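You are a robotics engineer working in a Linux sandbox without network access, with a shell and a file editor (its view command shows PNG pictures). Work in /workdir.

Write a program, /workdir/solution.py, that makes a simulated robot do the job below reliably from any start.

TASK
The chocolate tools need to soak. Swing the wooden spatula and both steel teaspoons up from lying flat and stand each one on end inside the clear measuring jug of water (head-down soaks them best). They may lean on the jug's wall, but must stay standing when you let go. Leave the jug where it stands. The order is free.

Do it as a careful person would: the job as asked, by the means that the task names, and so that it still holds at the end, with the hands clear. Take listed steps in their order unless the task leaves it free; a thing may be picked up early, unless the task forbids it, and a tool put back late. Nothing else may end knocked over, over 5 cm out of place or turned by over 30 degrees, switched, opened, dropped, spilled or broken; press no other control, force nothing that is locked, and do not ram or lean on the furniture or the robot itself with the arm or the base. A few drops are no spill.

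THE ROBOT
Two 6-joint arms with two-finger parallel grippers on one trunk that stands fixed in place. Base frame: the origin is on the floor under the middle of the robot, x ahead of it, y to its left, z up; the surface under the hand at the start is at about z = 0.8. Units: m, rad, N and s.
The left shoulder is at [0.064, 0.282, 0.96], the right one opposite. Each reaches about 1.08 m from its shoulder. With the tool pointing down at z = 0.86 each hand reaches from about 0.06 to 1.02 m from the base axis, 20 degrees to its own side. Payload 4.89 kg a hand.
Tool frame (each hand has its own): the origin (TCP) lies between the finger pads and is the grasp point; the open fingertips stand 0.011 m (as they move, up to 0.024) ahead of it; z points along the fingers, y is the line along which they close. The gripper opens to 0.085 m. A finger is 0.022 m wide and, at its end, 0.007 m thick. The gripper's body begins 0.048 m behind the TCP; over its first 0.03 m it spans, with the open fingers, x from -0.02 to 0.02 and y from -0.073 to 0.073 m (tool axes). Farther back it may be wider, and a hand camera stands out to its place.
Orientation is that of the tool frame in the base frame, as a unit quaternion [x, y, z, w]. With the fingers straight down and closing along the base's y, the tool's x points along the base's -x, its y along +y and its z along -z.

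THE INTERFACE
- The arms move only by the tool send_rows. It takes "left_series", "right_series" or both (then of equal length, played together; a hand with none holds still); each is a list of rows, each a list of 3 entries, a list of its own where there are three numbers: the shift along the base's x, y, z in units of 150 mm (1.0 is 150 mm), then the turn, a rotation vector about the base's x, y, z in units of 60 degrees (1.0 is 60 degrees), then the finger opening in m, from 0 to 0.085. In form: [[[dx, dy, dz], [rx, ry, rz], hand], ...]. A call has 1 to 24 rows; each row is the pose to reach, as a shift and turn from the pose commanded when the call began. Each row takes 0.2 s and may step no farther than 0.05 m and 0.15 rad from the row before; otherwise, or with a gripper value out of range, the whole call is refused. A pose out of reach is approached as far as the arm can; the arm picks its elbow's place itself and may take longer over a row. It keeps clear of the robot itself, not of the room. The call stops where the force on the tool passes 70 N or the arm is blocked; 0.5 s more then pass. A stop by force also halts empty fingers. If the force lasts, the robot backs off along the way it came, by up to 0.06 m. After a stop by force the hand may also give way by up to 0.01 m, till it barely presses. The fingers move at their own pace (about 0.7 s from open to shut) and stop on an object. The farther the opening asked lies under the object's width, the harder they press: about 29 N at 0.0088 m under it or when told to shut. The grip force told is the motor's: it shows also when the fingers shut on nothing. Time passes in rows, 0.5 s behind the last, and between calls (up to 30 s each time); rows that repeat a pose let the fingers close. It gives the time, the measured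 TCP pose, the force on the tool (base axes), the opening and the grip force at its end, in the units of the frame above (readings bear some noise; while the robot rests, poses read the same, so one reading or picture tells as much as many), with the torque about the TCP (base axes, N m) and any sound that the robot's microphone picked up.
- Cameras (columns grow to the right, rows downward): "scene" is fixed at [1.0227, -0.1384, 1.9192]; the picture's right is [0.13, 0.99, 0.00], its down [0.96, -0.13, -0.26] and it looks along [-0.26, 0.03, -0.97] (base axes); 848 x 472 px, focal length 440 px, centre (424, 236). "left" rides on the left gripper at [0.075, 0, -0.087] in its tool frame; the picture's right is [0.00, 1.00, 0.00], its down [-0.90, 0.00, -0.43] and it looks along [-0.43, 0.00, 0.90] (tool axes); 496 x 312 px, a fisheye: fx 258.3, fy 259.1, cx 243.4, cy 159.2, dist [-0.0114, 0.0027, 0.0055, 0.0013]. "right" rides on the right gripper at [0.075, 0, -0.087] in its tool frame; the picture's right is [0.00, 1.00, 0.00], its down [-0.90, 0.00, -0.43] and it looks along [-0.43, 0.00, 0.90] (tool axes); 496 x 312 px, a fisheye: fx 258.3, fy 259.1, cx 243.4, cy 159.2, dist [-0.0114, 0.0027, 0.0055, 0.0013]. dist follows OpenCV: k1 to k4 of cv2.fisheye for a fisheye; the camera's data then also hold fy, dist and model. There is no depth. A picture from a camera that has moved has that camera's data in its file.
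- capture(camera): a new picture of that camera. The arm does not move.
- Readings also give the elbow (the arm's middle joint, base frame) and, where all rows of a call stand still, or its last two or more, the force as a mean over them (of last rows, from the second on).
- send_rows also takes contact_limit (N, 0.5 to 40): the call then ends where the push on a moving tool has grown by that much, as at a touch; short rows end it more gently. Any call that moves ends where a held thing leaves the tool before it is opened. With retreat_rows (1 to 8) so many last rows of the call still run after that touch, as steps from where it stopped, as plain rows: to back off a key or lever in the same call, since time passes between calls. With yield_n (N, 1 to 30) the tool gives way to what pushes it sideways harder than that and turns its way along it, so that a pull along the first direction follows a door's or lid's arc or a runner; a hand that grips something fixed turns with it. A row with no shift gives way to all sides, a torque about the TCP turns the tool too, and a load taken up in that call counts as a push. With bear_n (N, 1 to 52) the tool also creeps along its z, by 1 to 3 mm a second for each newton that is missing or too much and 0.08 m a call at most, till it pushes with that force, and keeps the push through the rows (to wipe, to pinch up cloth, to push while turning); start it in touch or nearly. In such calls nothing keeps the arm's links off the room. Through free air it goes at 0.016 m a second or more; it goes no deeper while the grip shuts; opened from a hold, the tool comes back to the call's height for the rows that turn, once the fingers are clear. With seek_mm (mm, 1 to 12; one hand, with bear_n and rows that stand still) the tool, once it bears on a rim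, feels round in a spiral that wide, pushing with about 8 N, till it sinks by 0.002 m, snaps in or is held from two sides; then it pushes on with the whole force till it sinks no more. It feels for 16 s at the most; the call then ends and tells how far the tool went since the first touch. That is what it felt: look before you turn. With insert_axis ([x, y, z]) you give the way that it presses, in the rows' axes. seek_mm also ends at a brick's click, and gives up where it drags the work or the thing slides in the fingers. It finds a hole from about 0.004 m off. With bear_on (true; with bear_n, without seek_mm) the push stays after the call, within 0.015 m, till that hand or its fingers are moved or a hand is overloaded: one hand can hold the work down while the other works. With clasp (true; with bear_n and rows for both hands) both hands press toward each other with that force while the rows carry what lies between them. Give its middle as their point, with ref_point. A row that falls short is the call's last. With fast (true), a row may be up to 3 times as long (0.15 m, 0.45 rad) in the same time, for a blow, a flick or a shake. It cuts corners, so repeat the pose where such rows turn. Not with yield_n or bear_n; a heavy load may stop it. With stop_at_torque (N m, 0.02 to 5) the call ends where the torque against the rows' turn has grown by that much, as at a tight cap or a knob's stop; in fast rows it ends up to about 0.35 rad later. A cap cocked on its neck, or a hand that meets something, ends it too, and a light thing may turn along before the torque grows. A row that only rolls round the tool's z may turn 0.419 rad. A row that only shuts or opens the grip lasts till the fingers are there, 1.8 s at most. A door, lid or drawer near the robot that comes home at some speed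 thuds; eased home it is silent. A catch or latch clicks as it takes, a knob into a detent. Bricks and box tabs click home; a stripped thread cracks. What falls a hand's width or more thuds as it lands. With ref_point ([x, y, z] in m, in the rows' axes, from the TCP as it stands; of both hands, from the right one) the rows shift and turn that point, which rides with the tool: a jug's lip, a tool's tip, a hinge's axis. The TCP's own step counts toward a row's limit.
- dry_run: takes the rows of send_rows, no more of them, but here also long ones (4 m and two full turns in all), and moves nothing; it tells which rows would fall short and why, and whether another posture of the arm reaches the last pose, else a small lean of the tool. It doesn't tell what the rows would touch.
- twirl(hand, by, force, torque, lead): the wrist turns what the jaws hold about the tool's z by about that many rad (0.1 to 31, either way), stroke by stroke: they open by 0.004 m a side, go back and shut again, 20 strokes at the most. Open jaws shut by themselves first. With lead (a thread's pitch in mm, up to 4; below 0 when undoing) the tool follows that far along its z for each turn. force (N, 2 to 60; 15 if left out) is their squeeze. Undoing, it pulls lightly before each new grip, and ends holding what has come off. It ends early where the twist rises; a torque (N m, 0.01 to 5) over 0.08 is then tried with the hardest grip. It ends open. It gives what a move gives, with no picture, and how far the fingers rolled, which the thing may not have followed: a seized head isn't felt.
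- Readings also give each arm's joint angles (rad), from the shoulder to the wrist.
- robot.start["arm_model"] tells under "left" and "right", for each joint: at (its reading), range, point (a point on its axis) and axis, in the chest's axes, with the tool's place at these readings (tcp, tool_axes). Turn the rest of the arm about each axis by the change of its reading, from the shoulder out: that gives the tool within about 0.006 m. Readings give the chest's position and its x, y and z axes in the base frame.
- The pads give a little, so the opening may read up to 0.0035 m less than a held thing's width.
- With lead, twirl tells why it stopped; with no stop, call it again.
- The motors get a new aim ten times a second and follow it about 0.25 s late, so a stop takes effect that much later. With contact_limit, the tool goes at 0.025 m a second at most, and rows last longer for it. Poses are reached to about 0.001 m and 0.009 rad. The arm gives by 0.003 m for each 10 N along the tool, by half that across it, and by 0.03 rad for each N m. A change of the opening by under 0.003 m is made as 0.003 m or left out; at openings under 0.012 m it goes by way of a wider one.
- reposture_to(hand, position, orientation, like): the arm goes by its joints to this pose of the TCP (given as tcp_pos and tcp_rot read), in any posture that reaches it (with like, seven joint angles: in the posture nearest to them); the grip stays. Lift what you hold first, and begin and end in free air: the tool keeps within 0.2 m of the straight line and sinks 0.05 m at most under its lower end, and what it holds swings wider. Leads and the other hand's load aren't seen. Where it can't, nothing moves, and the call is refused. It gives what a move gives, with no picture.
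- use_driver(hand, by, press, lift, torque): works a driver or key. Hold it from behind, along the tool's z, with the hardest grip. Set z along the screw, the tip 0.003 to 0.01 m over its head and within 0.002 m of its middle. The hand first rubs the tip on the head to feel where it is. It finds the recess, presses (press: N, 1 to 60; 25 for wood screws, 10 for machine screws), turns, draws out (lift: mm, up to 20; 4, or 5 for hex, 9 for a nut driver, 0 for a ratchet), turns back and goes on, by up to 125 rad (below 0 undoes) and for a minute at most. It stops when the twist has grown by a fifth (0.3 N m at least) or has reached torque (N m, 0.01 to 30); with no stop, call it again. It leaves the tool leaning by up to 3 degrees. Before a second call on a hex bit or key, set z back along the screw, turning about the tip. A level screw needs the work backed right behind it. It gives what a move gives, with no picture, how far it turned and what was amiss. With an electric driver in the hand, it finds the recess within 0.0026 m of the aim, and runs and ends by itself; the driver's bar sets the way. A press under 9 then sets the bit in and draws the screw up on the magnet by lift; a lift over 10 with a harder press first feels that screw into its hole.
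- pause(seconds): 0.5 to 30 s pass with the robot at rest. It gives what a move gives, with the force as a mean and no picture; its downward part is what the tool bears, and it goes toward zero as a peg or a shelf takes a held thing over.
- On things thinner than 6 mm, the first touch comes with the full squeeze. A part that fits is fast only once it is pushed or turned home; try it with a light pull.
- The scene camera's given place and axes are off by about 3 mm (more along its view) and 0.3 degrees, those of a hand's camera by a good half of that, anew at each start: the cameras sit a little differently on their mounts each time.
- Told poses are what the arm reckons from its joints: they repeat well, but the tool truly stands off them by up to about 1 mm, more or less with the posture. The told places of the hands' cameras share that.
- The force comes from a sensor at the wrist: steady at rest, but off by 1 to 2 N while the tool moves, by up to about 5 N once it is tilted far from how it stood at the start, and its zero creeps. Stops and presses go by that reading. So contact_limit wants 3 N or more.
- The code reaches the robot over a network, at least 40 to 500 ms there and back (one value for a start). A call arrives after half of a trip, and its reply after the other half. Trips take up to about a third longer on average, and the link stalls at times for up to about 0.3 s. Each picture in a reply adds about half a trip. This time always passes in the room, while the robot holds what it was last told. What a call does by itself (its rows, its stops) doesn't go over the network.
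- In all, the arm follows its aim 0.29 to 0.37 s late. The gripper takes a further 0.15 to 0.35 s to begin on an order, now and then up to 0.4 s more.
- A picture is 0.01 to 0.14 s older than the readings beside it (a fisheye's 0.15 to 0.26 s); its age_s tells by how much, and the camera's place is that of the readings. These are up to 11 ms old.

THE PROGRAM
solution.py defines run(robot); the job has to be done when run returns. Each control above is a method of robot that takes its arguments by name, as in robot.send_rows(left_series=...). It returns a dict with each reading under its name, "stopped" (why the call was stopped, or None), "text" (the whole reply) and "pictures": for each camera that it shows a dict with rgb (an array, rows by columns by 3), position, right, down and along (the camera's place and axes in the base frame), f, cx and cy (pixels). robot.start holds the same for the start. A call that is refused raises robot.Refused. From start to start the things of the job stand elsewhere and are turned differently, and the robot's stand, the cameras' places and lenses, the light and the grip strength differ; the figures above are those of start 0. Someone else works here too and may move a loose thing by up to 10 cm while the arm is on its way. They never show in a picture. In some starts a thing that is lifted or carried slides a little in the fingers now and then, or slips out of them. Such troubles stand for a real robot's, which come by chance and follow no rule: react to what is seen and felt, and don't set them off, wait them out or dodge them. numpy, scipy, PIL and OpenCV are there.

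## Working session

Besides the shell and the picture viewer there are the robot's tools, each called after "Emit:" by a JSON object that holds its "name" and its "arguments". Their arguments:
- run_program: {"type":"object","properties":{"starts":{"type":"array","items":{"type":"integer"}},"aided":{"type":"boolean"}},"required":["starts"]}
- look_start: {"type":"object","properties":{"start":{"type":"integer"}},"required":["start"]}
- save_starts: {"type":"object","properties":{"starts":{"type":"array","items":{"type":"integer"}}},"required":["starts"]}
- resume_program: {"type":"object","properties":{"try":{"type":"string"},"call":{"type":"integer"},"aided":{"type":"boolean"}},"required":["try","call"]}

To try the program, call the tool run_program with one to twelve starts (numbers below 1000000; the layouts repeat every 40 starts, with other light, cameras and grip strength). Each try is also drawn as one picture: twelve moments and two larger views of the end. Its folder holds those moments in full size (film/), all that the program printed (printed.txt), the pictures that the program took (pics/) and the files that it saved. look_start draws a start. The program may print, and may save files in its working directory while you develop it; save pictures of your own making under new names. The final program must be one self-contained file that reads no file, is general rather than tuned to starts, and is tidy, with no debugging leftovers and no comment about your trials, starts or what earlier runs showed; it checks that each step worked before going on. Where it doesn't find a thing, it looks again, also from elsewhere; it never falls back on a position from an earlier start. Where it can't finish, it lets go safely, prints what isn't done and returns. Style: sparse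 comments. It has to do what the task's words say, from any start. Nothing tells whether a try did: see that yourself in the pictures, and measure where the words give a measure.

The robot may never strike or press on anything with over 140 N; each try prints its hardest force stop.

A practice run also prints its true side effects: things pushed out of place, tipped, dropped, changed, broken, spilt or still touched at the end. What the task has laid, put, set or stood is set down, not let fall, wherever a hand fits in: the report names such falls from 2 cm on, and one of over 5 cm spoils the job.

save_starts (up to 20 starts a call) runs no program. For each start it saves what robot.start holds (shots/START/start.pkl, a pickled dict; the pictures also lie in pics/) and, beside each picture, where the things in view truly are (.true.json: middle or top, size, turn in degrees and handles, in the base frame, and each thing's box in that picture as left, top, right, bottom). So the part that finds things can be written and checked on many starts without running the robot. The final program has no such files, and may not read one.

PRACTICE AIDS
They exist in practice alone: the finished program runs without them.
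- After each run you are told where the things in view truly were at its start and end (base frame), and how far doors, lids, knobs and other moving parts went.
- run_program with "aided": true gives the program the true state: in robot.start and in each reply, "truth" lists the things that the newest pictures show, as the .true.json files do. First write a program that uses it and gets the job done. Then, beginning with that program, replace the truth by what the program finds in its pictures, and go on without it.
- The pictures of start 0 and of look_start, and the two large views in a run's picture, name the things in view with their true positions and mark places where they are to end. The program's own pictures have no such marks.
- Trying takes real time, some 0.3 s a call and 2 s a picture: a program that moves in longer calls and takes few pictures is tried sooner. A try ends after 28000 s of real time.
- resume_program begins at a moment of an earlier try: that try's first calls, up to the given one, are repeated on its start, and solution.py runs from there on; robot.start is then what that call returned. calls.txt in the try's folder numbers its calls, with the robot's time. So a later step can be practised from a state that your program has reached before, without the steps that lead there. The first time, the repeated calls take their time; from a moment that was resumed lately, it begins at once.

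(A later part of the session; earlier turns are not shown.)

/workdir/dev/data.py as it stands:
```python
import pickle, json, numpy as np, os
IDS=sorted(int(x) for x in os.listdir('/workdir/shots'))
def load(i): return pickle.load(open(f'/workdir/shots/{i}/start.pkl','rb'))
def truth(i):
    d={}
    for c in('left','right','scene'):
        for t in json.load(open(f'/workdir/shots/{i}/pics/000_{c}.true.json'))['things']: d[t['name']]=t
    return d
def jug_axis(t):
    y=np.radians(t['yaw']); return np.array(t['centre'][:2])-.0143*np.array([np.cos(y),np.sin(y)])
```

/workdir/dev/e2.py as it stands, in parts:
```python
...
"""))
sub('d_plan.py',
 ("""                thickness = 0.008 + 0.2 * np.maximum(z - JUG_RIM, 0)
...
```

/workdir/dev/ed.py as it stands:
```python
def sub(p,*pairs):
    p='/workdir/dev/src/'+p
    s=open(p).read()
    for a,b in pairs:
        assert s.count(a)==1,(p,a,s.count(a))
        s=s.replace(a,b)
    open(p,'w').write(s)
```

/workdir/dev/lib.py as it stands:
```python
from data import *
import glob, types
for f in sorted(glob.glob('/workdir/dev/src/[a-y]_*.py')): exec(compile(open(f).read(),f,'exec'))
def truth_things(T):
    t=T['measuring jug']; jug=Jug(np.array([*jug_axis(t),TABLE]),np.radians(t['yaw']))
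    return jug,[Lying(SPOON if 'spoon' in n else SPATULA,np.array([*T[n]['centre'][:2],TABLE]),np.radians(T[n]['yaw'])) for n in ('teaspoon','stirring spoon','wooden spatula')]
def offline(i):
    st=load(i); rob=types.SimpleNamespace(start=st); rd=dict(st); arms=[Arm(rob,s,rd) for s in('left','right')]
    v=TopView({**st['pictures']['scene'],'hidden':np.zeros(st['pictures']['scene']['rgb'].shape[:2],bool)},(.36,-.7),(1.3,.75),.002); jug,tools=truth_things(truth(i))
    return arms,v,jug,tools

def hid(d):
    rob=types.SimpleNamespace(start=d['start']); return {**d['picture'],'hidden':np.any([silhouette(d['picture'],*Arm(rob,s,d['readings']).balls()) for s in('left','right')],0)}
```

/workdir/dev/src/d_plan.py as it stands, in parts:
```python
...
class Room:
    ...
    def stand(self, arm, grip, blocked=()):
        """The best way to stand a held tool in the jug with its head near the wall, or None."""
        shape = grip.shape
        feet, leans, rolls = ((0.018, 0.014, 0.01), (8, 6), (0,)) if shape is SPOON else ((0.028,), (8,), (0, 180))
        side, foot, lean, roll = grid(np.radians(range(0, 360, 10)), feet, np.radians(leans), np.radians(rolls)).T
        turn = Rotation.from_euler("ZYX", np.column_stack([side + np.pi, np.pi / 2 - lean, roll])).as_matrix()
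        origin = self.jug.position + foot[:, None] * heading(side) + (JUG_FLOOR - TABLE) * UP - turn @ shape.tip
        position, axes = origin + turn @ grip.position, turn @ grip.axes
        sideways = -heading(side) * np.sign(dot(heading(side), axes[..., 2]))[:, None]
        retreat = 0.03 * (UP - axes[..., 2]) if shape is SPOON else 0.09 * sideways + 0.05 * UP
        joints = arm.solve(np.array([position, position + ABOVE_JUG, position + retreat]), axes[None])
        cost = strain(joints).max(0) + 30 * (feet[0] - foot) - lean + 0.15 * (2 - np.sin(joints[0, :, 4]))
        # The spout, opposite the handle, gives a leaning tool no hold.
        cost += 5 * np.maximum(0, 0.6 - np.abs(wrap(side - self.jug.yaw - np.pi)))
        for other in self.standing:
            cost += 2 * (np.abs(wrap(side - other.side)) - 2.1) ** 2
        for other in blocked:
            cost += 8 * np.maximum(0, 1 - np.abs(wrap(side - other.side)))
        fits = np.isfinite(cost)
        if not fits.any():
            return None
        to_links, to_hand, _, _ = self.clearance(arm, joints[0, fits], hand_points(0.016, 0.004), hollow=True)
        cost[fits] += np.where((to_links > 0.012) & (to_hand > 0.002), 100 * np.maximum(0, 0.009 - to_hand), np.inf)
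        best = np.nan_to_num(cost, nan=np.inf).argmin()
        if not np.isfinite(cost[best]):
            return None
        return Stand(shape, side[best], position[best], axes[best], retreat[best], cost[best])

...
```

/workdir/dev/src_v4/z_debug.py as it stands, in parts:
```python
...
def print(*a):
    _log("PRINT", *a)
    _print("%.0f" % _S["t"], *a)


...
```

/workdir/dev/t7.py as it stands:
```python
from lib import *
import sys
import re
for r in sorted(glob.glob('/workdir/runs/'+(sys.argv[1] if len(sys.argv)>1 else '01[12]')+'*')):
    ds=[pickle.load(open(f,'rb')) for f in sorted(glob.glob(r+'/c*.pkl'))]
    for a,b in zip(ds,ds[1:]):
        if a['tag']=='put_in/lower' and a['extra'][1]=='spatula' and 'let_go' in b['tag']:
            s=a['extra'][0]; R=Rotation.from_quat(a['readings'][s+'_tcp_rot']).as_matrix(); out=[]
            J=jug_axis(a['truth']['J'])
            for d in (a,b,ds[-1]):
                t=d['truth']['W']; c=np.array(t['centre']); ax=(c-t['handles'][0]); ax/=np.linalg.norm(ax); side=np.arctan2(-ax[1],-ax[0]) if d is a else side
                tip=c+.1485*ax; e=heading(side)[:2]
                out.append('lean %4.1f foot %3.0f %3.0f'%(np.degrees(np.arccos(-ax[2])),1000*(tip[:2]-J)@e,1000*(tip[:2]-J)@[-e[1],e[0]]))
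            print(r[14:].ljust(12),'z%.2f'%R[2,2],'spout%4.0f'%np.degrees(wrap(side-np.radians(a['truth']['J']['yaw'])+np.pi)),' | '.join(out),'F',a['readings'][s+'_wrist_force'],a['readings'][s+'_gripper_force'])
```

```bash
cd /workdir; awk '$1>=300 && $1<=470' runs/019_start80/log.txt | grep -v "FIND_JUG\|FIND_TOOLS" | cut -c1-250 | head -90
```

```text
 300.4   rows pick_up l 1 [0.7494, 0.3228, 0.8227] gap 0.0081 F [-0.8, -1.5, 0.7]  
 302.1   rows pick_up l 3 [0.7491, 0.3227, 0.8532] gap 0.0081 F [-0.9, -1.6, -0.6]  
 304.0   rows pick_up l 3 [0.7501, 0.3229, 0.9224] gap 0.0 F [-1.6, -1.9, 0.0] stopped in row 3 (left hand): the held thing left the tool; the commanded pose is now the measured one 
 304.0 PRINT Trying again: the left hand did not arrive (stopped in row 3 (left hand): the held thing left the tool; the commanded pose is now the measured one)
 305.4   rows clear_hands/withdraw l 1 [0.7501, 0.323, 0.9222] gap 0.016 F [-1.4, -1.9, 0.2]  
 309.3   rows clear_hands/withdraw/park l 13 [0.4832, 0.5985, 1.1805] gap 0.0848 F [0.2, -0.1, -0.2]  
 310.6 PIC 17 scene survey L[0.764, 0.308, 0.808] y-108 t176 z[0.797, 0.819] J[0.713, -0.133, 0.872] y130 t0 z[0.8, 0.945] R[0.756, -0.14, 0.872] y-179 t79 z[0.801, 0.943] W[0.738, 0.145, 0.806] y-145 t0 z[0.8, 0.811]
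 310.6 SURVEY teaspoon(0.767 0.306 y-103 s0.76) 10.5s
 310.6 PLAN [Grip(left u-0.033 tilt56 rev0 skew0 c0.25), None] 0.0s
 320.5   rows hover_over/go l 13 [0.7777, 0.3516, 0.9229] gap 0.0848 F [-0.9, -2.1, 0.3]  
 321.8 PIC 18 left hover_over L[0.764, 0.308, 0.808] y-108 t176 z[0.797, 0.819] J[0.713, -0.133, 0.872] y130 t0 z[0.8, 0.945] R[0.756, -0.14, 0.872] y-179 t79 z[0.801, 0.943] W[0.738, 0.145, 0.806] y-145 t0 z[0.8, 0.811]
 321.8 SPOT_AGAIN teaspoon(0.764 0.315 y-109 s0.61) 1.2s
 325.5   rows pick_up l 2 [0.7801, 0.3595, 0.8727] gap 0.03 F [-1.1, -2.0, 0.3]  
 326.6   rows pick_up l 1 [0.7798, 0.3584, 0.848] gap 0.03 F [-0.9, -1.8, 0.4]  
 330.7   rows pick_up l 17 [0.78, 0.3586, 0.8225] gap 0.03 F [-1.1, -2.0, 1.0] TOUCH 
 331.7   rows pick_up l 1 [0.78, 0.3586, 0.8226] gap 0.03 F [-1.1, -1.7, 0.8]  
 333.2   rows pick_up l 1 [0.7799, 0.3587, 0.8229] gap 0.0088 F [-1.2, -2.0, -0.1]  
 334.9   rows pick_up l 3 [0.7796, 0.3587, 0.853] gap 0.0088 F [-1.3, -1.9, -0.8]  
 336.6   rows pick_up l 3 [0.7796, 0.3599, 0.9224] gap 0.0088 F [-0.8, -2.5, -0.9]  
 336.6 STAND stand(side260 [ 0.7169 -0.1646  0.9238] z[-0.08 -0.46 -0.88] c0.19) 0.0s
 342.5   rows put_in/look_at_jug/go l 24 [0.6881, 0.0037, 1.0588] gap 0.0085 F [0.3, -0.5, 0.0]  
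 344.8   rows put_in/look_at_jug/go l 6 [0.6659, -0.0796, 1.0909] gap 0.0085 F [0.1, -0.4, -0.3]  
 346.1 PIC 19 left put_in/look_at_jug L[0.666, -0.08, 1.04] y60 t104 z[0.97, 1.109] J[0.713, -0.133, 0.872] y130 t0 z[0.8, 0.945] R[0.756, -0.14, 0.872] y-179 t79 z[0.801, 0.943] W[0.738, 0.145, 0.806] y-145 t0 z[0.8, 0.811]
 346.1 FIND_SLIP [-0.004, 0.358] 0.0s
 346.1 STAND None 0.0s
 346.1 PRINT Trying again: the teaspoon does not get down to the jug's floor
 353.5   rows clear_hands/withdraw/lay_down/go l 24 [0.7579, 0.2756, 0.9545] gap 0.0085 F [-0.8, -1.3, 0.2]  
 355.8   rows clear_hands/withdraw/lay_down/go l 6 [0.7794, 0.3594, 0.9232] gap 0.0085 F [-0.8, -2.3, -0.1]  
 357.5   rows clear_hands/withdraw/lay_down l 3 [0.7802, 0.3594, 0.852] gap 0.0085 F [-0.9, -1.7, 0.3]  
 362.2   rows clear_hands/withdraw/lay_down/set_down l 18 [0.7798, 0.3595, 0.8228] gap 0.0085 F [-1.0, -1.9, 1.1] TOUCH 
 363.2   rows clear_hands/withdraw/lay_down/set_down l 1 [0.7796, 0.3593, 0.8239] gap 0.0085 F [-0.9, -1.7, 0.1]  
 364.9   rows clear_hands/withdraw/lay_down/set_down l 1 [0.7806, 0.3595, 0.8239] gap 0.0345 F [-0.9, -2.2, 0.0]  
 366.4   rows clear_hands/withdraw/lay_down/set_down l 2 [0.7798, 0.3594, 0.863] gap 0.0345 F [-0.6, -2.1, -0.6]  
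 370.3   rows clear_hands/withdraw/park l 14 [0.4836, 0.5987, 1.1812] gap 0.0848 F [0.9, -0.2, -0.3]  
 371.6 PIC 20 scene survey L[0.766, 0.317, 0.808] y-109 t176 z[0.797, 0.819] J[0.713, -0.133, 0.872] y130 t0 z[0.8, 0.945] R[0.756, -0.14, 0.872] y-179 t79 z[0.801, 0.943] W[0.738, 0.145, 0.806] y-145 t0 z[0.8, 0.811]
 371.6 SURVEY teaspoon(0.769 0.315 y-105 s0.78) 6.8s
 371.6 PLAN [Grip(left u-0.033 tilt56 rev0 skew0 c0.30), None] 0.0s
 381.1   rows hover_over/go l 13 [0.7801, 0.3611, 0.9236] gap 0.0848 F [-0.7, -2.2, -0.7]  
 382.4 PIC 21 left hover_over L[0.766, 0.317, 0.808] y-109 t176 z[0.797, 0.819] J[0.713, -0.133, 0.872] y130 t0 z[0.8, 0.945] R[0.756, -0.14, 0.872] y-179 t79 z[0.801, 0.943] W[0.738, 0.145, 0.806] y-145 t0 z[0.8, 0.811]
 382.4 SPOT_AGAIN teaspoon(0.766 0.324 y-111 s0.62) 1.1s
 386.0   rows pick_up l 2 [0.783, 0.3686, 0.8726] gap 0.03 F [-0.6, -2.1, 0.2]  
 387.2   rows pick_up l 1 [0.7833, 0.3678, 0.8477] gap 0.03 F [-1.5, -1.9, 0.1]  
 391.3   rows pick_up l 17 [0.7829, 0.3678, 0.8225] gap 0.03 F [-1.4, -2.1, 1.1] TOUCH 
 392.3   rows pick_up l 1 [0.7829, 0.3677, 0.8225] gap 0.03 F [-1.1, -2.2, 0.3]  
 394.0   rows pick_up l 1 [0.7832, 0.3678, 0.8228] gap 0.0088 F [0.4, -2.3, 2.0]  
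 396.5   rows pick_up l 3 [0.7834, 0.3676, 0.8519] gap 0.0088 F [-0.7, -2.5, -0.4]  
 398.2   rows pick_up l 3 [0.7824, 0.369, 0.9229] gap 0.0088 F [-0.5, -2.0, -0.6]  
 398.2 STAND stand(side260 [ 0.7168 -0.1634  0.9238] z[-0.08 -0.46 -0.88] c0.18) 0.0s
 404.1   rows put_in/look_at_jug/go l 24 [0.6883, 0.007, 1.0588] gap 0.0088 F [-0.2, 0.0, -0.3]  
 406.4   rows put_in/look_at_jug/go l 6 [0.6657, -0.0792, 1.0914] gap 0.0088 F [0.0, -0.2, 0.2]  
 407.7 PIC 22 left put_in/look_at_jug L[0.671, -0.071, 1.036] y59 t113 z[0.969, 1.103] J[0.713, -0.133, 0.872] y130 t0 z[0.8, 0.945] R[0.756, -0.14, 0.872] y-179 t79 z[0.801, 0.943] W[0.738, 0.145, 0.806] y-145 t0 z[0.8, 0.811]
 407.7 FIND_SLIP [0.0, 0.115] 0.0s
 407.7 STAND stand(side270 [ 0.7198 -0.166   0.9264] z[-0.   -0.37 -0.93] c0.50) 0.0s
 410.6   rows put_in/go l 6 [0.7197, -0.1664, 1.0952] gap 0.0088 F [-0.1, -0.7, -0.2]  
 417.7   rows put_in/lower l 8 [0.7195, -0.1656, 0.9429] gap 0.0088 F [0.3, -1.0, -0.1]  
 422.2   rows put_in/lower l 24 [0.7201, -0.1659, 0.925] gap 0.0088 F [0.0, -1.2, 0.4] TOUCH 
 423.5 PIC 23 left put_in/lower L[0.72, -0.169, 0.873] y91 t100 z[0.803, 0.943] J[0.713, -0.133, 0.872] y130 t0 z[0.8, 0.945] R[0.756, -0.14, 0.872] y-179 t79 z[0.801, 0.943] W[0.738, 0.145, 0.806] y-145 t0 z[0.8, 0.811]
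 425.0   rows put_in/let_go l 1 [0.7201, -0.1659, 0.925] gap 0.0088 F [-0.1, -1.2, 0.2]  
 426.4   rows put_in/let_go l 1 [0.7201, -0.1659, 0.925] gap 0.0156 F [-0.2, -1.3, 0.4]  
 428.4   rows put_in/let_go l 4 [0.7204, -0.1546, 0.983] gap 0.0156 F [0.1, -1.7, -0.6]  
 430.1   rows put_in/let_go l 2 [0.7201, -0.1549, 1.0437] gap 0.0156 F [0.2, -1.3, -0.5]  
 432.8   rows put_in/let_go/look_at_jug/go l 8 [0.7009, -0.1228, 1.1302] gap 0.0852 F [0.6, -0.4, -0.5]  
 434.1 PIC 24 left put_in/let_go/look_at_jug L[0.72, -0.181, 0.871] y89 t109 z[0.803, 0.939] J[0.713, -0.133, 0.872] y130 t0 z[0.8, 0.945] R[0.756, -0.14, 0.872] y-179 t79 z[0.801, 0.943] W[0.738, 0.145, 0.806] y-145 t0 z[0.8, 0.811]
 434.1 FIND_STANDING [4.689, 0.889] 0.0s
 439.7   rows clear_hands/withdraw/park l 20 [0.4831, 0.5993, 1.18] gap 0.0852 F [0.1, -0.5, -0.5]  
 440.9 PIC 25 scene survey L[0.72, -0.181, 0.871] y89 t109 z[0.803, 0.939] J[0.713, -0.133, 0.872] y130 t0 z[0.8, 0.945] R[0.756, -0.14, 0.872] y-179 t79 z[0.801, 0.943] W[0.738, 0.145, 0.806] y-145 t0 z[0.8, 0.811]
 440.9 SURVEY spatula(0.734 0.149 y-142 s0.50) 5.7s
 440.9 PLAN [Grip(left u-0.035 tilt50 rev0 skew10 c0.07), None] 0.0s
 449.8   rows hover_over/go l 15 [0.7699, 0.1794, 0.9653] gap 0.0852 F [-0.7, -0.8, 0.2]  
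 451.0 PIC 26 left hover_over L[0.72, -0.181, 0.871] y89 t109 z[0.803, 0.939] J[0.713, -0.133, 0.872] y130 t0 z[0.8, 0.945] R[0.756, -0.14, 0.872] y-179 t79 z[0.801, 0.943] W[0.738, 0.145, 0.806] y-145 t0 z[0.8, 0.811]
 451.0 SPOT_AGAIN spatula(0.728 0.153 y-146 s0.50) 1.9s
 456.7   rows pick_up l 4 [0.7659, 0.1797, 0.8738] gap 0.0312 F [-0.9, -0.7, 0.6]  
 457.7   rows pick_up l 1 [0.7649, 0.1787, 0.8483] gap 0.0312 F [-0.8, -0.7, 0.4]  
 461.0   rows pick_up l 17 [0.7659, 0.1797, 0.8311] gap 0.0312 F [-0.9, -0.8, 0.4] TOUCH 
 461.0 PRINT Trying again: the fingers did not meet the table
 463.3   rows clear_hands/withdraw l 6 [0.7659, 0.1796, 0.9088] gap 0.0312 F [-0.7, -0.4, 0.2]  
 467.8   rows clear_hands/withdraw/park l 16 [0.4833, 0.5991, 1.18] gap 0.0852 F [0.1, -0.9, -0.3]  
 469.0 PIC 27 scene survey L[0.72, -0.181, 0.871] y89 t109 z[0.803, 0.939] J[0.713, -0.133, 0.872] y130 t0 z[0.8, 0.945] R[0.756, -0.14, 0.872] y-179 t79 z[0.801, 0.943] W[0.737, 0.146, 0.806] y-144 t0 z[0.8, 0.811]
 469.0 SURVEY spatula(0.722 0.148 y-145 s0.50) 5.6s
 469.0 PLAN [Grip(left u-0.035 tilt40 rev0 skew0 c0.17), None] 0.0s
```

```bash
cd /workdir; for s in 85:10:56 90:10:48 99:40:76; do IFS=: read a b c <<< "$s"; echo == $a; awk -v b=$b -v c=$c '$1>=b && $1<=c' runs/019_start$a/log.txt | grep "PIC\|SPOT_AG\|PRINT\|TOUCH" | cut -c1-230; done
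```

```text
== 85
  11.6 PIC 2 right survey/find_jug/look_at_jug L[0.979, 0.176, 0.807] y-165 t0 z[0.8, 0.814] J[0.816, -0.284, 0.872] y-74 t0 z[0.8, 0.945] R[0.964, -0.135, 0.807] y165 t0 z[0.8, 0.814] W[0.679, 0.247, 0.806] y93 t0 z[0.8, 0.811]
  29.8 PIC 3 left hover_over L[0.979, 0.176, 0.807] y-165 t0 z[0.8, 0.814] J[0.816, -0.284, 0.872] y-74 t0 z[0.8, 0.945] R[0.964, -0.135, 0.807] y165 t0 z[0.8, 0.814] W[0.679, 0.247, 0.806] y93 t0 z[0.8, 0.811]
  29.8 SPOT_AGAIN teaspoon(0.976 0.175 y-166 s0.75) 1.9s
  40.3   rows pick_up l 17 [0.9733, 0.175, 0.8263] gap 0.03 F [-0.5, -1.0, 2.9] TOUCH 
  43.3 PRINT Trying again: missed the teaspoon
  54.7 PIC 4 scene survey L[1.044, 0.147, 0.807] y-161 t13 z[0.797, 0.818] J[0.816, -0.284, 0.872] y-74 t0 z[0.8, 0.945] R[0.964, -0.135, 0.807] y165 t0 z[0.8, 0.814] W[0.679, 0.247, 0.806] y93 t0 z[0.8, 0.811]
== 90
  25.6 PIC 3 left hover_over L[1.024, 0.247, 0.807] y-19 t0 z[0.8, 0.814] J[0.826, -0.117, 0.872] y80 t0 z[0.8, 0.945] R[1.042, -0.11, 0.807] y-58 t0 z[0.8, 0.814] W[0.759, 0.153, 0.806] y22 t0 z[0.8, 0.811]
  25.6 SPOT_AGAIN teaspoon(1.023 0.248 y-19 s0.62) 1.3s
  33.9   rows pick_up l 18 [1.0202, 0.2494, 0.8255] gap 0.03 F [-1.6, -2.0, -0.6] TOUCH 
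  36.3 PRINT Trying again: missed the teaspoon
  45.4 PIC 4 scene survey L[1.102, 0.194, 0.807] y-21 t13 z[0.797, 0.818] J[0.826, -0.117, 0.872] y80 t0 z[0.8, 0.945] R[1.042, -0.11, 0.807] y-58 t0 z[0.8, 0.814] W[0.759, 0.153, 0.806] y22 t0 z[0.8, 0.811]
== 99
  43.4 PIC 4 scene survey L[0.886, 0.163, 0.807] y174 t13 z[0.797, 0.818] J[0.731, -0.095, 0.872] y-124 t0 z[0.8, 0.945] R[1.052, -0.113, 0.807] y176 t0 z[0.8, 0.814] W[0.731, 0.353, 0.806] y1 t0 z[0.8, 0.811]
  55.2 PIC 5 left hover_over L[0.886, 0.163, 0.807] y174 t13 z[0.797, 0.818] J[0.731, -0.095, 0.872] y-124 t0 z[0.8, 0.945] R[1.052, -0.113, 0.807] y176 t0 z[0.8, 0.814] W[0.731, 0.353, 0.806] y1 t0 z[0.8, 0.811]
  55.2 SPOT_AGAIN teaspoon(0.884 0.164 y175 s0.85) 1.1s
  62.6   rows pick_up l 17 [0.8865, 0.1635, 0.8236] gap 0.0301 F [-0.3, -0.1, 0.8] TOUCH 
  65.0 PRINT Trying again: missed the teaspoon
  73.7 PIC 6 scene survey L[0.954, 0.201, 0.807] y176 t18 z[0.796, 0.819] J[0.731, -0.095, 0.872] y-124 t0 z[0.8, 0.945] R[1.052, -0.113, 0.807] y176 t0 z[0.8, 0.814] W[0.731, 0.353, 0.806] y1 t0 z[0.8, 0.811]
```

View /workdir/runs/019_start87/film.png

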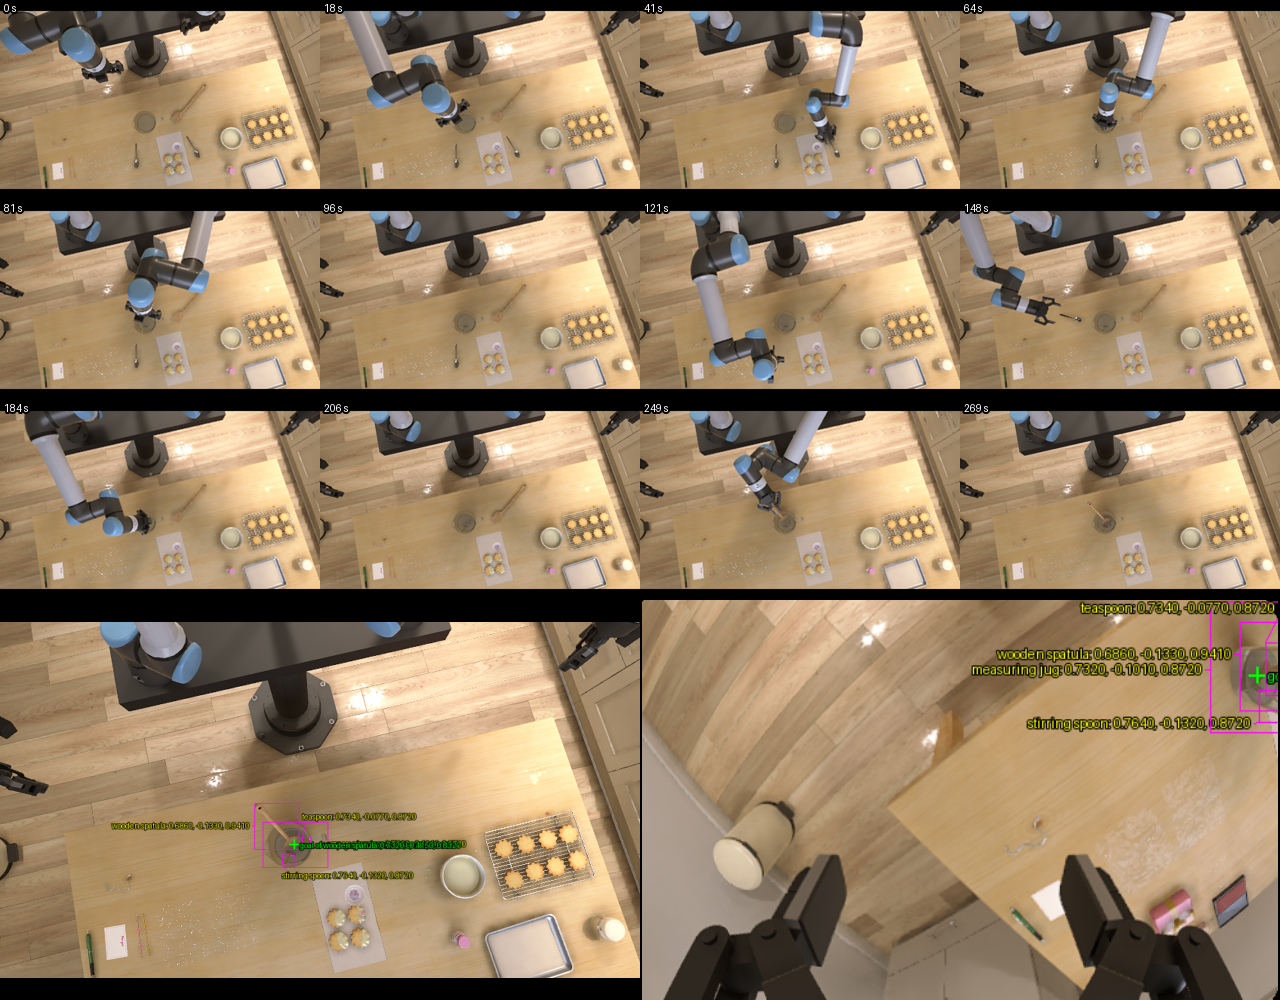

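```bash
cd /workdir; OMP_NUM_THREADS=1 python dev/t7.py 019 2>&1 | tail -20
```

```text
019_start80  z-0.59 spout-175 lean  5.3 foot  34   4 | lean  6.6 foot  33   5 | lean  6.6 foot  33   5 F [0.2, -3.2, -1.2] 27.0
019_start81  z-0.67 spout  89 lean  7.3 foot  28   0 | lean 11.3 foot  23   1 | lean 11.3 foot  23   1 F [-0.6, 0.6, 2.3] 31.1
019_start82  z-0.67 spout -86 lean  8.7 foot  24   2 | lean 10.0 foot  25   3 | lean 10.0 foot  25   3 F [-1.5, -1.2, 0.4] 42.6
019_start83  z-0.66 spout -24 lean  8.9 foot  24  -7 | lean 12.1 foot  21  -5 | lean 12.1 foot  21  -5 F [1.5, 2.0, 0.6] 42.4
019_start85  z-0.66 spout  47 lean  8.3 foot  27  -4 | lean 10.6 foot  25  -2 | lean 10.6 foot  25  -2 F [-2.2, 1.3, -0.3] 37.6
019_start87  z-0.66 spout -67 lean 10.2 foot  19  -1 | lean 22.2 foot  -7  -4 | lean 22.2 foot  -7  -4 F [2.9, -0.1, -0.9] 34.5
019_start90  z-0.67 spout -38 lean  8.6 foot  24   8 | lean 12.0 foot  21   6 | lean 12.0 foot  21   6 F [4.3, -1.0, 1.1] 20.8
019_start92  z-0.67 spout -70 lean  7.9 foot  27   6 | lean  9.9 foot  26   5 | lean  9.9 foot  26   5 F [0.1, -0.6, 2.6] 32.7
019_start93  z-0.66 spout  29 lean  8.0 foot  27   1 | lean 11.6 foot  22  -2 | lean 11.6 foot  22  -2 F [1.1, 1.7, -1.6] 21.3
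019_start96  z-0.75 spout -51 lean  7.4 foot  30   4 | lean  7.9 foot  32   4 | lean  7.9 foot  32   4 F [0.0, -0.5, 1.1] 24.9
019_start97  z-0.67 spout -34 lean  8.0 foot  25  -3 | lean 10.8 foot  25  -0 | lean 10.8 foot  25  -0 F [1.0, 0.7, 1.7] 22.8
019_start99  z-0.67 spout 165 lean  8.6 foot  23 -11 | lean 10.2 foot  24  -9 | lean 10.2 foot  24  -9 F [0.5, 0.9, 2.7] 30.5
```

```bash
cd /workdir; cat > dev/t19.py <<'EOF'
import sys; sys.path.insert(0,'/workdir/dev')
from lib import *
import re
rows=[]
for r in sys.argv[1:]:
  for d in sorted(glob.glob(f'/workdir/runs/{r}*')):
    L=open(d+'/log.txt').read().splitlines()
    for i,l in enumerate(L):
        if ' STAND stand' in l: stand=l
        if 'FIND_SLIP' in l: slip=l.split('FIND_SLIP')[1].split(']')[0]+']'
        if 'PIC' in l and 'put_in/lower' in l:
            p=pickle.load(open(d+'/c%03d.pkl'%int(l.split()[2]),'rb')); e=p['extra']
            if e[1]!='teaspoon': continue
            g0=float(re.search(r'gap (\S+)',L[i-2]).group(1)); g1=float(re.search(r'gap (\S+)',L[i-1]).group(1))
            rd=p['readings']; s=e[0]
            zs=float(re.search(r'\[\s*\S+\s+\S+\s+(\S+?)\s*\]',stand).group(1))
            rows.append((g1<.0042,d[14:],s,round(np.degrees(e[3])),g0,g1,rd[s+'_gripper_force'],round(1000*(rd[s+'_tcp_pos'][2]-zs),1),rd[s+'_wrist_force'],slip,re.search(r'side(\d+)',stand).group(1),stand.split(' z')[1][:20]))
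for r in sorted(rows,key=lambda r:(r[1])): print('ROLL' if r[0] else '    ',*r[1:])
print(np.mean([r[0] for r in rows]),len(rows))
EOF
OMP_NUM_THREADS=1 python dev/t19.py 017 018 019
```

```text
     017_start0 left 56 0.008 0.008 28.9 -4.9 [-0.8, -0.6, 1.8]  [0.001, 0.008] 330 [ 0.4  -0.23 -0.89] 
     017_start10 left 51 0.008 0.008 25.6 -5.9 [1.6, -1.8, -0.3]  [-0.001, 0.008] 320 [ 0.39 -0.33 -0.86] 
     017_start10 right 56 0.0087 0.0087 25.9 -1.0 [-0.4, 0.6, 1.2]  [0.0, 0.11] 80 [ 0.06  0.36 -0.93] 
     017_start19 right 56 0.008 0.008 37.0 -4.9 [0.6, 0.2, 0.0]  [0.002, 0.049] 20 [ 0.4   0.15 -0.9 ] 
     017_start19 left 56 0.0076 0.0076 37.2 -6.2 [2.5, 0.4, 1.2]  [-0.002, 0.0] 260 [-0.08 -0.46 -0.88] 
     017_start3 right 56 0.0081 0.0081 37.6 -4.5 [0.4, 0.7, 0.8]  [-0.001, 0.009] 0 [ 0.46 -0.   -0.89] 
     017_start3 right 51 0.0081 0.0081 38.0 -7.6 [0.7, -1.4, -0.3]  [0.003, 0.036] 120 [-0.26  0.45 -0.86] 
     017_start45 right 56 0.0084 0.0084 35.9 -2.3 [-0.3, -0.8, 0.1]  [0.002, -0.017] 0 [ 0.48 -0.   -0.87] 
     017_start45 right 56 0.008 0.008 35.6 -1.7 [-0.2, -1.0, -0.5]  [0.001, 0.005] 110 [-0.16  0.44 -0.89] 
     017_start47 left 56 0.008 0.008 25.8 -5.3 [0.7, -1.4, 0.0]  [0.002, 0.02] 330 [ 0.39 -0.23 -0.89] 
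     017_start47 right 56 0.008 0.008 25.8 -4.9 [-0.4, -0.6, 0.5]  [-0.002, 0.047] 90 [ 0.    0.43 -0.9 ] 
     017_start48 left 56 0.008 0.008 34.7 -5.1 [0.4, -0.6, -1.2]  [0.002, 0.019] 330 [ 0.39 -0.23 -0.89] 
     017_start48 right 56 0.008 0.008 34.7 -3.6 [2.3, 0.4, 1.0]  [0.002, -0.019] 90 [ 0.    0.49 -0.87] 
     017_start54 left 56 0.0079 0.0079 35.0 -1.1 [-0.1, -1.3, 0.7]  [-0.001, -0.004] 320 [ 0.36 -0.3  -0.88] 
     017_start54 right 56 0.0079 0.0079 34.4 -2.7 [-0.3, 1.8, 1.3]  [0.001, -0.002] 80 [ 0.08  0.46 -0.88] 
     017_start55 right 56 0.008 0.008 36.4 -2.3 [-0.2, -0.3, -0.5]  [0.0, 0.01] 10 [ 0.45  0.08 -0.89] 
     017_start55 left 56 0.008 0.008 37.2 -1.8 [-0.1, 0.3, 0.2]  [-0.001, 0.001] 250 [-0.16 -0.44 -0.88] 
     017_start56 right 56 0.008 0.008 39.4 -1.5 [0.2, -0.6, -0.3]  [-0.003, 0.065] 10 [ 0.4   0.07 -0.91] 
     017_start56 right 51 0.0087 0.0087 38.9 -1.5 [0.9, 0.0, 0.8]  [0.002, 0.193] 130 [-0.24  0.29 -0.93] 
ROLL 017_start57 right 56 0.0081 0.0027 19.7 -3.5 [0.8, 1.0, 0.5]  [0.002, 0.018] 0 [ 0.45 -0.   -0.89] 
     017_start57 right 56 0.0081 0.0081 24.4 -1.2 [1.2, 1.3, 0.2]  [0.0, 0.001] 0 [ 0.47 -0.   -0.88] 
     017_start57 right 56 0.0084 0.0084 24.5 -0.4 [-2.7, -1.0, -0.1]  [0.002, 0.005] 240 [-0.23 -0.4  -0.89] 
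     017_start58 left 56 0.0083 0.0083 27.4 -2.7 [-1.3, -0.1, 0.0]  [0.002, -0.0] 330 [ 0.41 -0.23 -0.88] 
     017_start58 right 56 0.0079 0.0079 27.4 -1.0 [-1.4, -1.0, -1.1]  [0.002, 0.0] 90 [ 0.    0.47 -0.88] 
     018_start0 left 56 0.0077 0.0077 29.4 -5.6 [-0.6, -0.2, 1.1]  [0.002, 0.006] 330 [ 0.4  -0.23 -0.89] 
     018_start0 right 56 0.008 0.008 29.1 -0.9 [0.0, 1.5, -2.3]  [0.0, 0.0] 90 [ 0.    0.47 -0.88] 
     018_start40 left 56 0.008 0.008 38.8 -3.1 [-0.4, 1.3, 0.5]  [-0.001, 0.006] 330 [ 0.4  -0.23 -0.89] 
     018_start40 right 51 0.008 0.008 38.3 -4.2 [0.7, 2.0, 1.0]  [0.002, 0.011] 70 [ 0.18  0.5  -0.84] 
     018_start41 right 56 0.0075 0.0075 35.7 -4.8 [-0.1, 0.0, 0.3]  [0.001, -0.0] 20 [ 0.44  0.16 -0.88] 
     018_start41 left 56 0.0081 0.0081 35.3 -2.1 [0.3, 1.1, 0.5]  [-0.002, -0.015] 250 [-0.16 -0.45 -0.88] 
     018_start42 right 56 0.0081 0.0081 45.1 -2.6 [0.1, -1.8, -0.5]  [0.0, 0.002] 20 [ 0.44  0.16 -0.88] 
     018_start42 right 51 0.0081 0.0081 45.1 -3.4 [-1.0, 0.3, -3.5]  [0.001, -0.002] 140 [-0.4   0.33 -0.86] 
ROLL 018_start43 right 51 0.0079 0.0024 27.9 -2.4 [3.4, -1.5, -1.6]  [0.003, -0.001] 0 [ 0.55 -0.   -0.84] 
     018_start43 right 56 0.0079 0.0079 34.5 -2.4 [3.4, -1.4, -1.0]  [0.002, 0.0] 0 [ 0.47 -0.   -0.88] 
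ROLL 018_start43 right 51 0.0079 0.0024 28.1 -1.5 [-1.0, -0.3, -1.8]  [0.001, 0.022] 240 [-0.26 -0.46 -0.85] 
     018_start43 right 51 0.0079 0.0079 34.1 -1.3 [-1.2, -0.3, -0.4]  [0.001, 0.009] 240 [-0.27 -0.47 -0.84] 
     018_start44 right 56 0.0079 0.0079 25.7 -0.9 [0.0, 0.6, -0.2]  [0.0, 0.01] 10 [ 0.45  0.08 -0.89] 
     018_start44 left 56 0.0076 0.0076 25.6 -8.4 [-0.1, -0.1, 0.9]  [-0.001, 0.078] 260 [-0.07 -0.39 -0.92] 
     018_start46 right 56 0.008 0.008 27.9 -1.8 [-0.1, -0.3, -0.3]  [-0.001, 0.013] 10 [ 0.45  0.08 -0.89] 
     018_start46 left 56 0.0077 0.0077 28.0 -5.2 [0.5, 1.7, 0.7]  [-0.006, 0.061] 250 [-0.14 -0.39 -0.91] 
     018_start49 right 56 0.0077 0.0077 42.8 -4.4 [0.7, 1.4, 0.4]  [-0.001, 0.011] 10 [ 0.45  0.08 -0.89] 
     018_start49 right 56 0.0081 0.0081 43.0 -2.8 [0.0, -0.5, 0.8]  [-0.001, 0.001] 120 [-0.23  0.41 -0.88] 
     018_start50 left 51 0.008 0.008 24.1 -5.8 [-1.2, 0.3, -0.8]  [0.0, 0.001] 320 [ 0.39 -0.33 -0.86] 
     018_start50 right 56 0.0076 0.0076 25.0 -3.5 [-1.0, 1.0, 2.6]  [-0.001, 0.002] 80 [ 0.08  0.46 -0.88] 
     018_start51 right 56 0.008 0.008 32.6 -2.8 [-0.8, 1.0, -0.9]  [0.0, 0.002] 10 [ 0.46  0.08 -0.88] 
     018_start51 left 51 0.008 0.008 32.7 -2.7 [0.6, 0.3, 0.1]  [0.001, -0.021] 260 [-0.09 -0.53 -0.85] 
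     018_start52 left 56 0.0081 0.0081 40.4 -3.1 [1.0, -2.2, 1.4]  [-0.001, -0.004] 330 [ 0.41 -0.24 -0.88] 
     018_start52 left 56 0.0081 0.0081 40.1 -3.5 [0.9, 1.3, 0.8]  [-0.0, -0.001] 220 [-0.36 -0.3  -0.88] 
     018_start53 right 56 0.0076 0.0076 26.1 -5.8 [-0.9, 0.1, -2.1]  [0.002, -0.017] 10 [ 0.48  0.08 -0.87] 
     018_start53 left 56 0.0081 0.0081 27.2 -1.7 [0.1, -0.6, 0.7]  [-0.001, 0.004] 250 [-0.16 -0.44 -0.88] 
ROLL 019_start80 right 56 0.0081 0.0023 21.7 -2.5 [1.5, -0.8, -0.9]  [0.003, 0.005] 10 [ 0.46  0.08 -0.89] 
     019_start80 right 56 0.0081 0.0081 26.6 -2.6 [1.3, -0.6, -0.6]  [0.003, 0.003] 10 [ 0.46  0.08 -0.88] 
     019_start80 left 56 0.0088 0.0088 27.2 -1.4 [-0.1, -1.4, -0.1]  [0.0, 0.115] 270 [-0.   -0.37 -0.93] 
     019_start81 right 56 0.0079 0.0076 30.8 -3.0 [0.8, -0.1, 1.2]  [0.0, 0.004] 0 [ 0.47 -0.   -0.88] 
ROLL 019_start81 left 51 0.0079 0.0029 25.7 -1.3 [-0.2, 0.3, -0.6]  [-0.0, 0.003] 250 [-0.18 -0.48 -0.86] 
ROLL 019_start81 left 56 0.0079 0.0029 25.6 -3.8 [-0.3, 0.4, -0.4]  [0.001, 0.027] 250 [-0.15 -0.42 -0.9 ] 
ROLL 019_start81 left 56 0.0076 0.0029 25.4 -4.2 [-0.6, 0.0, -0.4]  [0.0, 0.029] 250 [-0.15 -0.42 -0.9 ] 
     019_start81 left 56 0.0079 0.0079 30.8 -1.1 [0.2, 0.6, 0.2]  [-0.001, 0.01] 250 [-0.16 -0.43 -0.89] 
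     019_start82 right 56 0.008 0.008 42.8 -3.2 [-0.2, 0.6, 0.1]  [0.001, -0.008] 20 [ 0.45  0.16 -0.88] 
     019_start82 right 56 0.0083 0.0083 42.4 -0.3 [0.3, 0.5, 1.0]  [0.001, -0.015] 260 [-0.08 -0.48 -0.88] 
     019_start83 right 56 0.0081 0.0081 42.6 -1.1 [1.7, 0.8, 0.8]  [0.001, 0.001] 0 [ 0.47 -0.   -0.88] 
ROLL 019_start83 right 51 0.0081 0.0023 37.0 -2.1 [-1.6, 0.4, 0.2]  [0.001, 0.019] 120 [-0.26  0.46 -0.85] 
ROLL 019_start83 right 56 0.0081 0.0023 37.6 -1.0 [-1.8, 0.2, -0.3]  [0.0, 0.004] 120 [-0.23  0.4  -0.88] 
ROLL 019_start83 right 51 0.0081 0.0023 37.0 0.0 [-2.2, 0.3, -0.3]  [0.0, 0.013] 120 [-0.25  0.44 -0.86] 
     019_start83 right 56 0.0083 0.0083 42.5 0.5 [-1.3, 0.2, -0.3]  [0.0, -0.002] 120 [-0.24  0.41 -0.88] 
ROLL 019_start85 right 56 0.008 0.0029 32.0 -3.7 [-0.6, 1.2, -1.4]  [0.002, -0.001] 0 [ 0.47 -0.   -0.88] 
     019_start85 right 51 0.008 0.008 38.1 -6.4 [-0.3, 0.9, -0.7]  [0.001, -0.003] 0 [ 0.52 -0.   -0.86] 
ROLL 019_start85 right 56 0.0025 0.0029 31.9 -4.2 [-1.3, 0.4, 0.8]  [0.002, 0.011] 260 [-0.08 -0.45 -0.89] 
     019_start85 right 56 0.008 0.008 37.8 -2.1 [-1.5, 0.4, 0.6]  [-0.0, 0.0] 260 [-0.08 -0.46 -0.88] 
     019_start87 left 51 0.008 0.008 35.2 -2.7 [1.7, -0.4, -1.0]  [0.002, -0.0] 330 [ 0.45 -0.26 -0.86] 
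     019_start87 right 56 0.0084 0.0084 34.6 -1.9 [-0.4, 0.1, 0.9]  [0.001, -0.008] 90 [ 0.    0.48 -0.88] 
     019_start90 right 56 0.008 0.008 20.8 -3.0 [0.1, -1.1, 0.3]  [0.0, 0.007] 10 [ 0.46  0.08 -0.89] 
     019_start90 right 56 0.008 0.008 20.3 -1.9 [2.9, 0.6, 0.8]  [0.0, 0.033] 110 [-0.15  0.41 -0.9 ] 
     019_start92 right 56 0.008 0.008 32.9 -2.0 [0.3, 1.2, -0.7]  [0.0, 0.062] 20 [ 0.39  0.14 -0.91] 
     019_start92 left 56 0.0076 0.0076 33.1 -4.8 [0.9, 0.5, 0.9]  [-0.006, 0.096] 260 [-0.07 -0.38 -0.92] 
     019_start93 right 56 0.0084 0.0084 21.1 -0.5 [1.7, 0.0, 0.2]  [0.002, -0.032] 10 [ 0.49  0.09 -0.87] 
     019_start93 left 56 0.0077 0.0077 20.8 -6.5 [0.5, 0.2, -0.1]  [-0.002, 0.019] 250 [-0.15 -0.43 -0.89] 
     019_start96 right 51 0.0081 0.0081 24.9 -3.2 [-1.3, 1.4, -0.5]  [-0.001, 0.105] 10 [ 0.45  0.08 -0.89] 
ROLL 019_start96 left 51 0.0027 0.0027 19.7 -6.7 [0.1, -0.2, 0.2]  [0.001, 0.024] 260 [-0.09 -0.52 -0.85] 
ROLL 019_start96 left 56 0.0081 0.0027 19.4 -7.0 [0.2, 0.1, -0.2]  [0.002, 0.033] 270 [-0.   -0.44 -0.9 ] 
     019_start96 left 56 0.0081 0.0076 24.0 -6.7 [0.1, 0.0, 0.3]  [-0.002, 0.069] 270 [-0.   -0.41 -0.91] 
     019_start97 right 56 0.0074 0.0074 22.7 -8.0 [1.1, 0.3, 1.2]  [-0.003, 0.083] 0 [ 0.39 -0.   -0.92] 
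     019_start97 right 56 0.0082 0.0082 22.7 -3.0 [-0.5, 0.6, 0.0]  [-0.004, 0.077] 120 [-0.2   0.35 -0.92] 
     019_start99 left 56 0.0088 0.0088 30.9 3.3 [0.6, 0.0, 0.3]  [0.0, 0.039] 330 [ 0.38 -0.22 -0.9 ] 
     019_start99 right 56 0.0088 0.0088 31.2 0.6 [-0.1, 0.8, 0.5]  [0.0, 0.103] 100 [-0.07  0.37 -0.93] 
0.16470588235294117 85
```

```bash
cd /workdir/dev; cat > e3.py <<'EOF'
from ed import sub
sub('d_plan.py',("else ((0.028,), (8,), (0, 180))","else ((0.03,), (7,), (0, 180))"))
EOF
python e3.py; ./build.sh
```

```text
1387 ../solution.py
```

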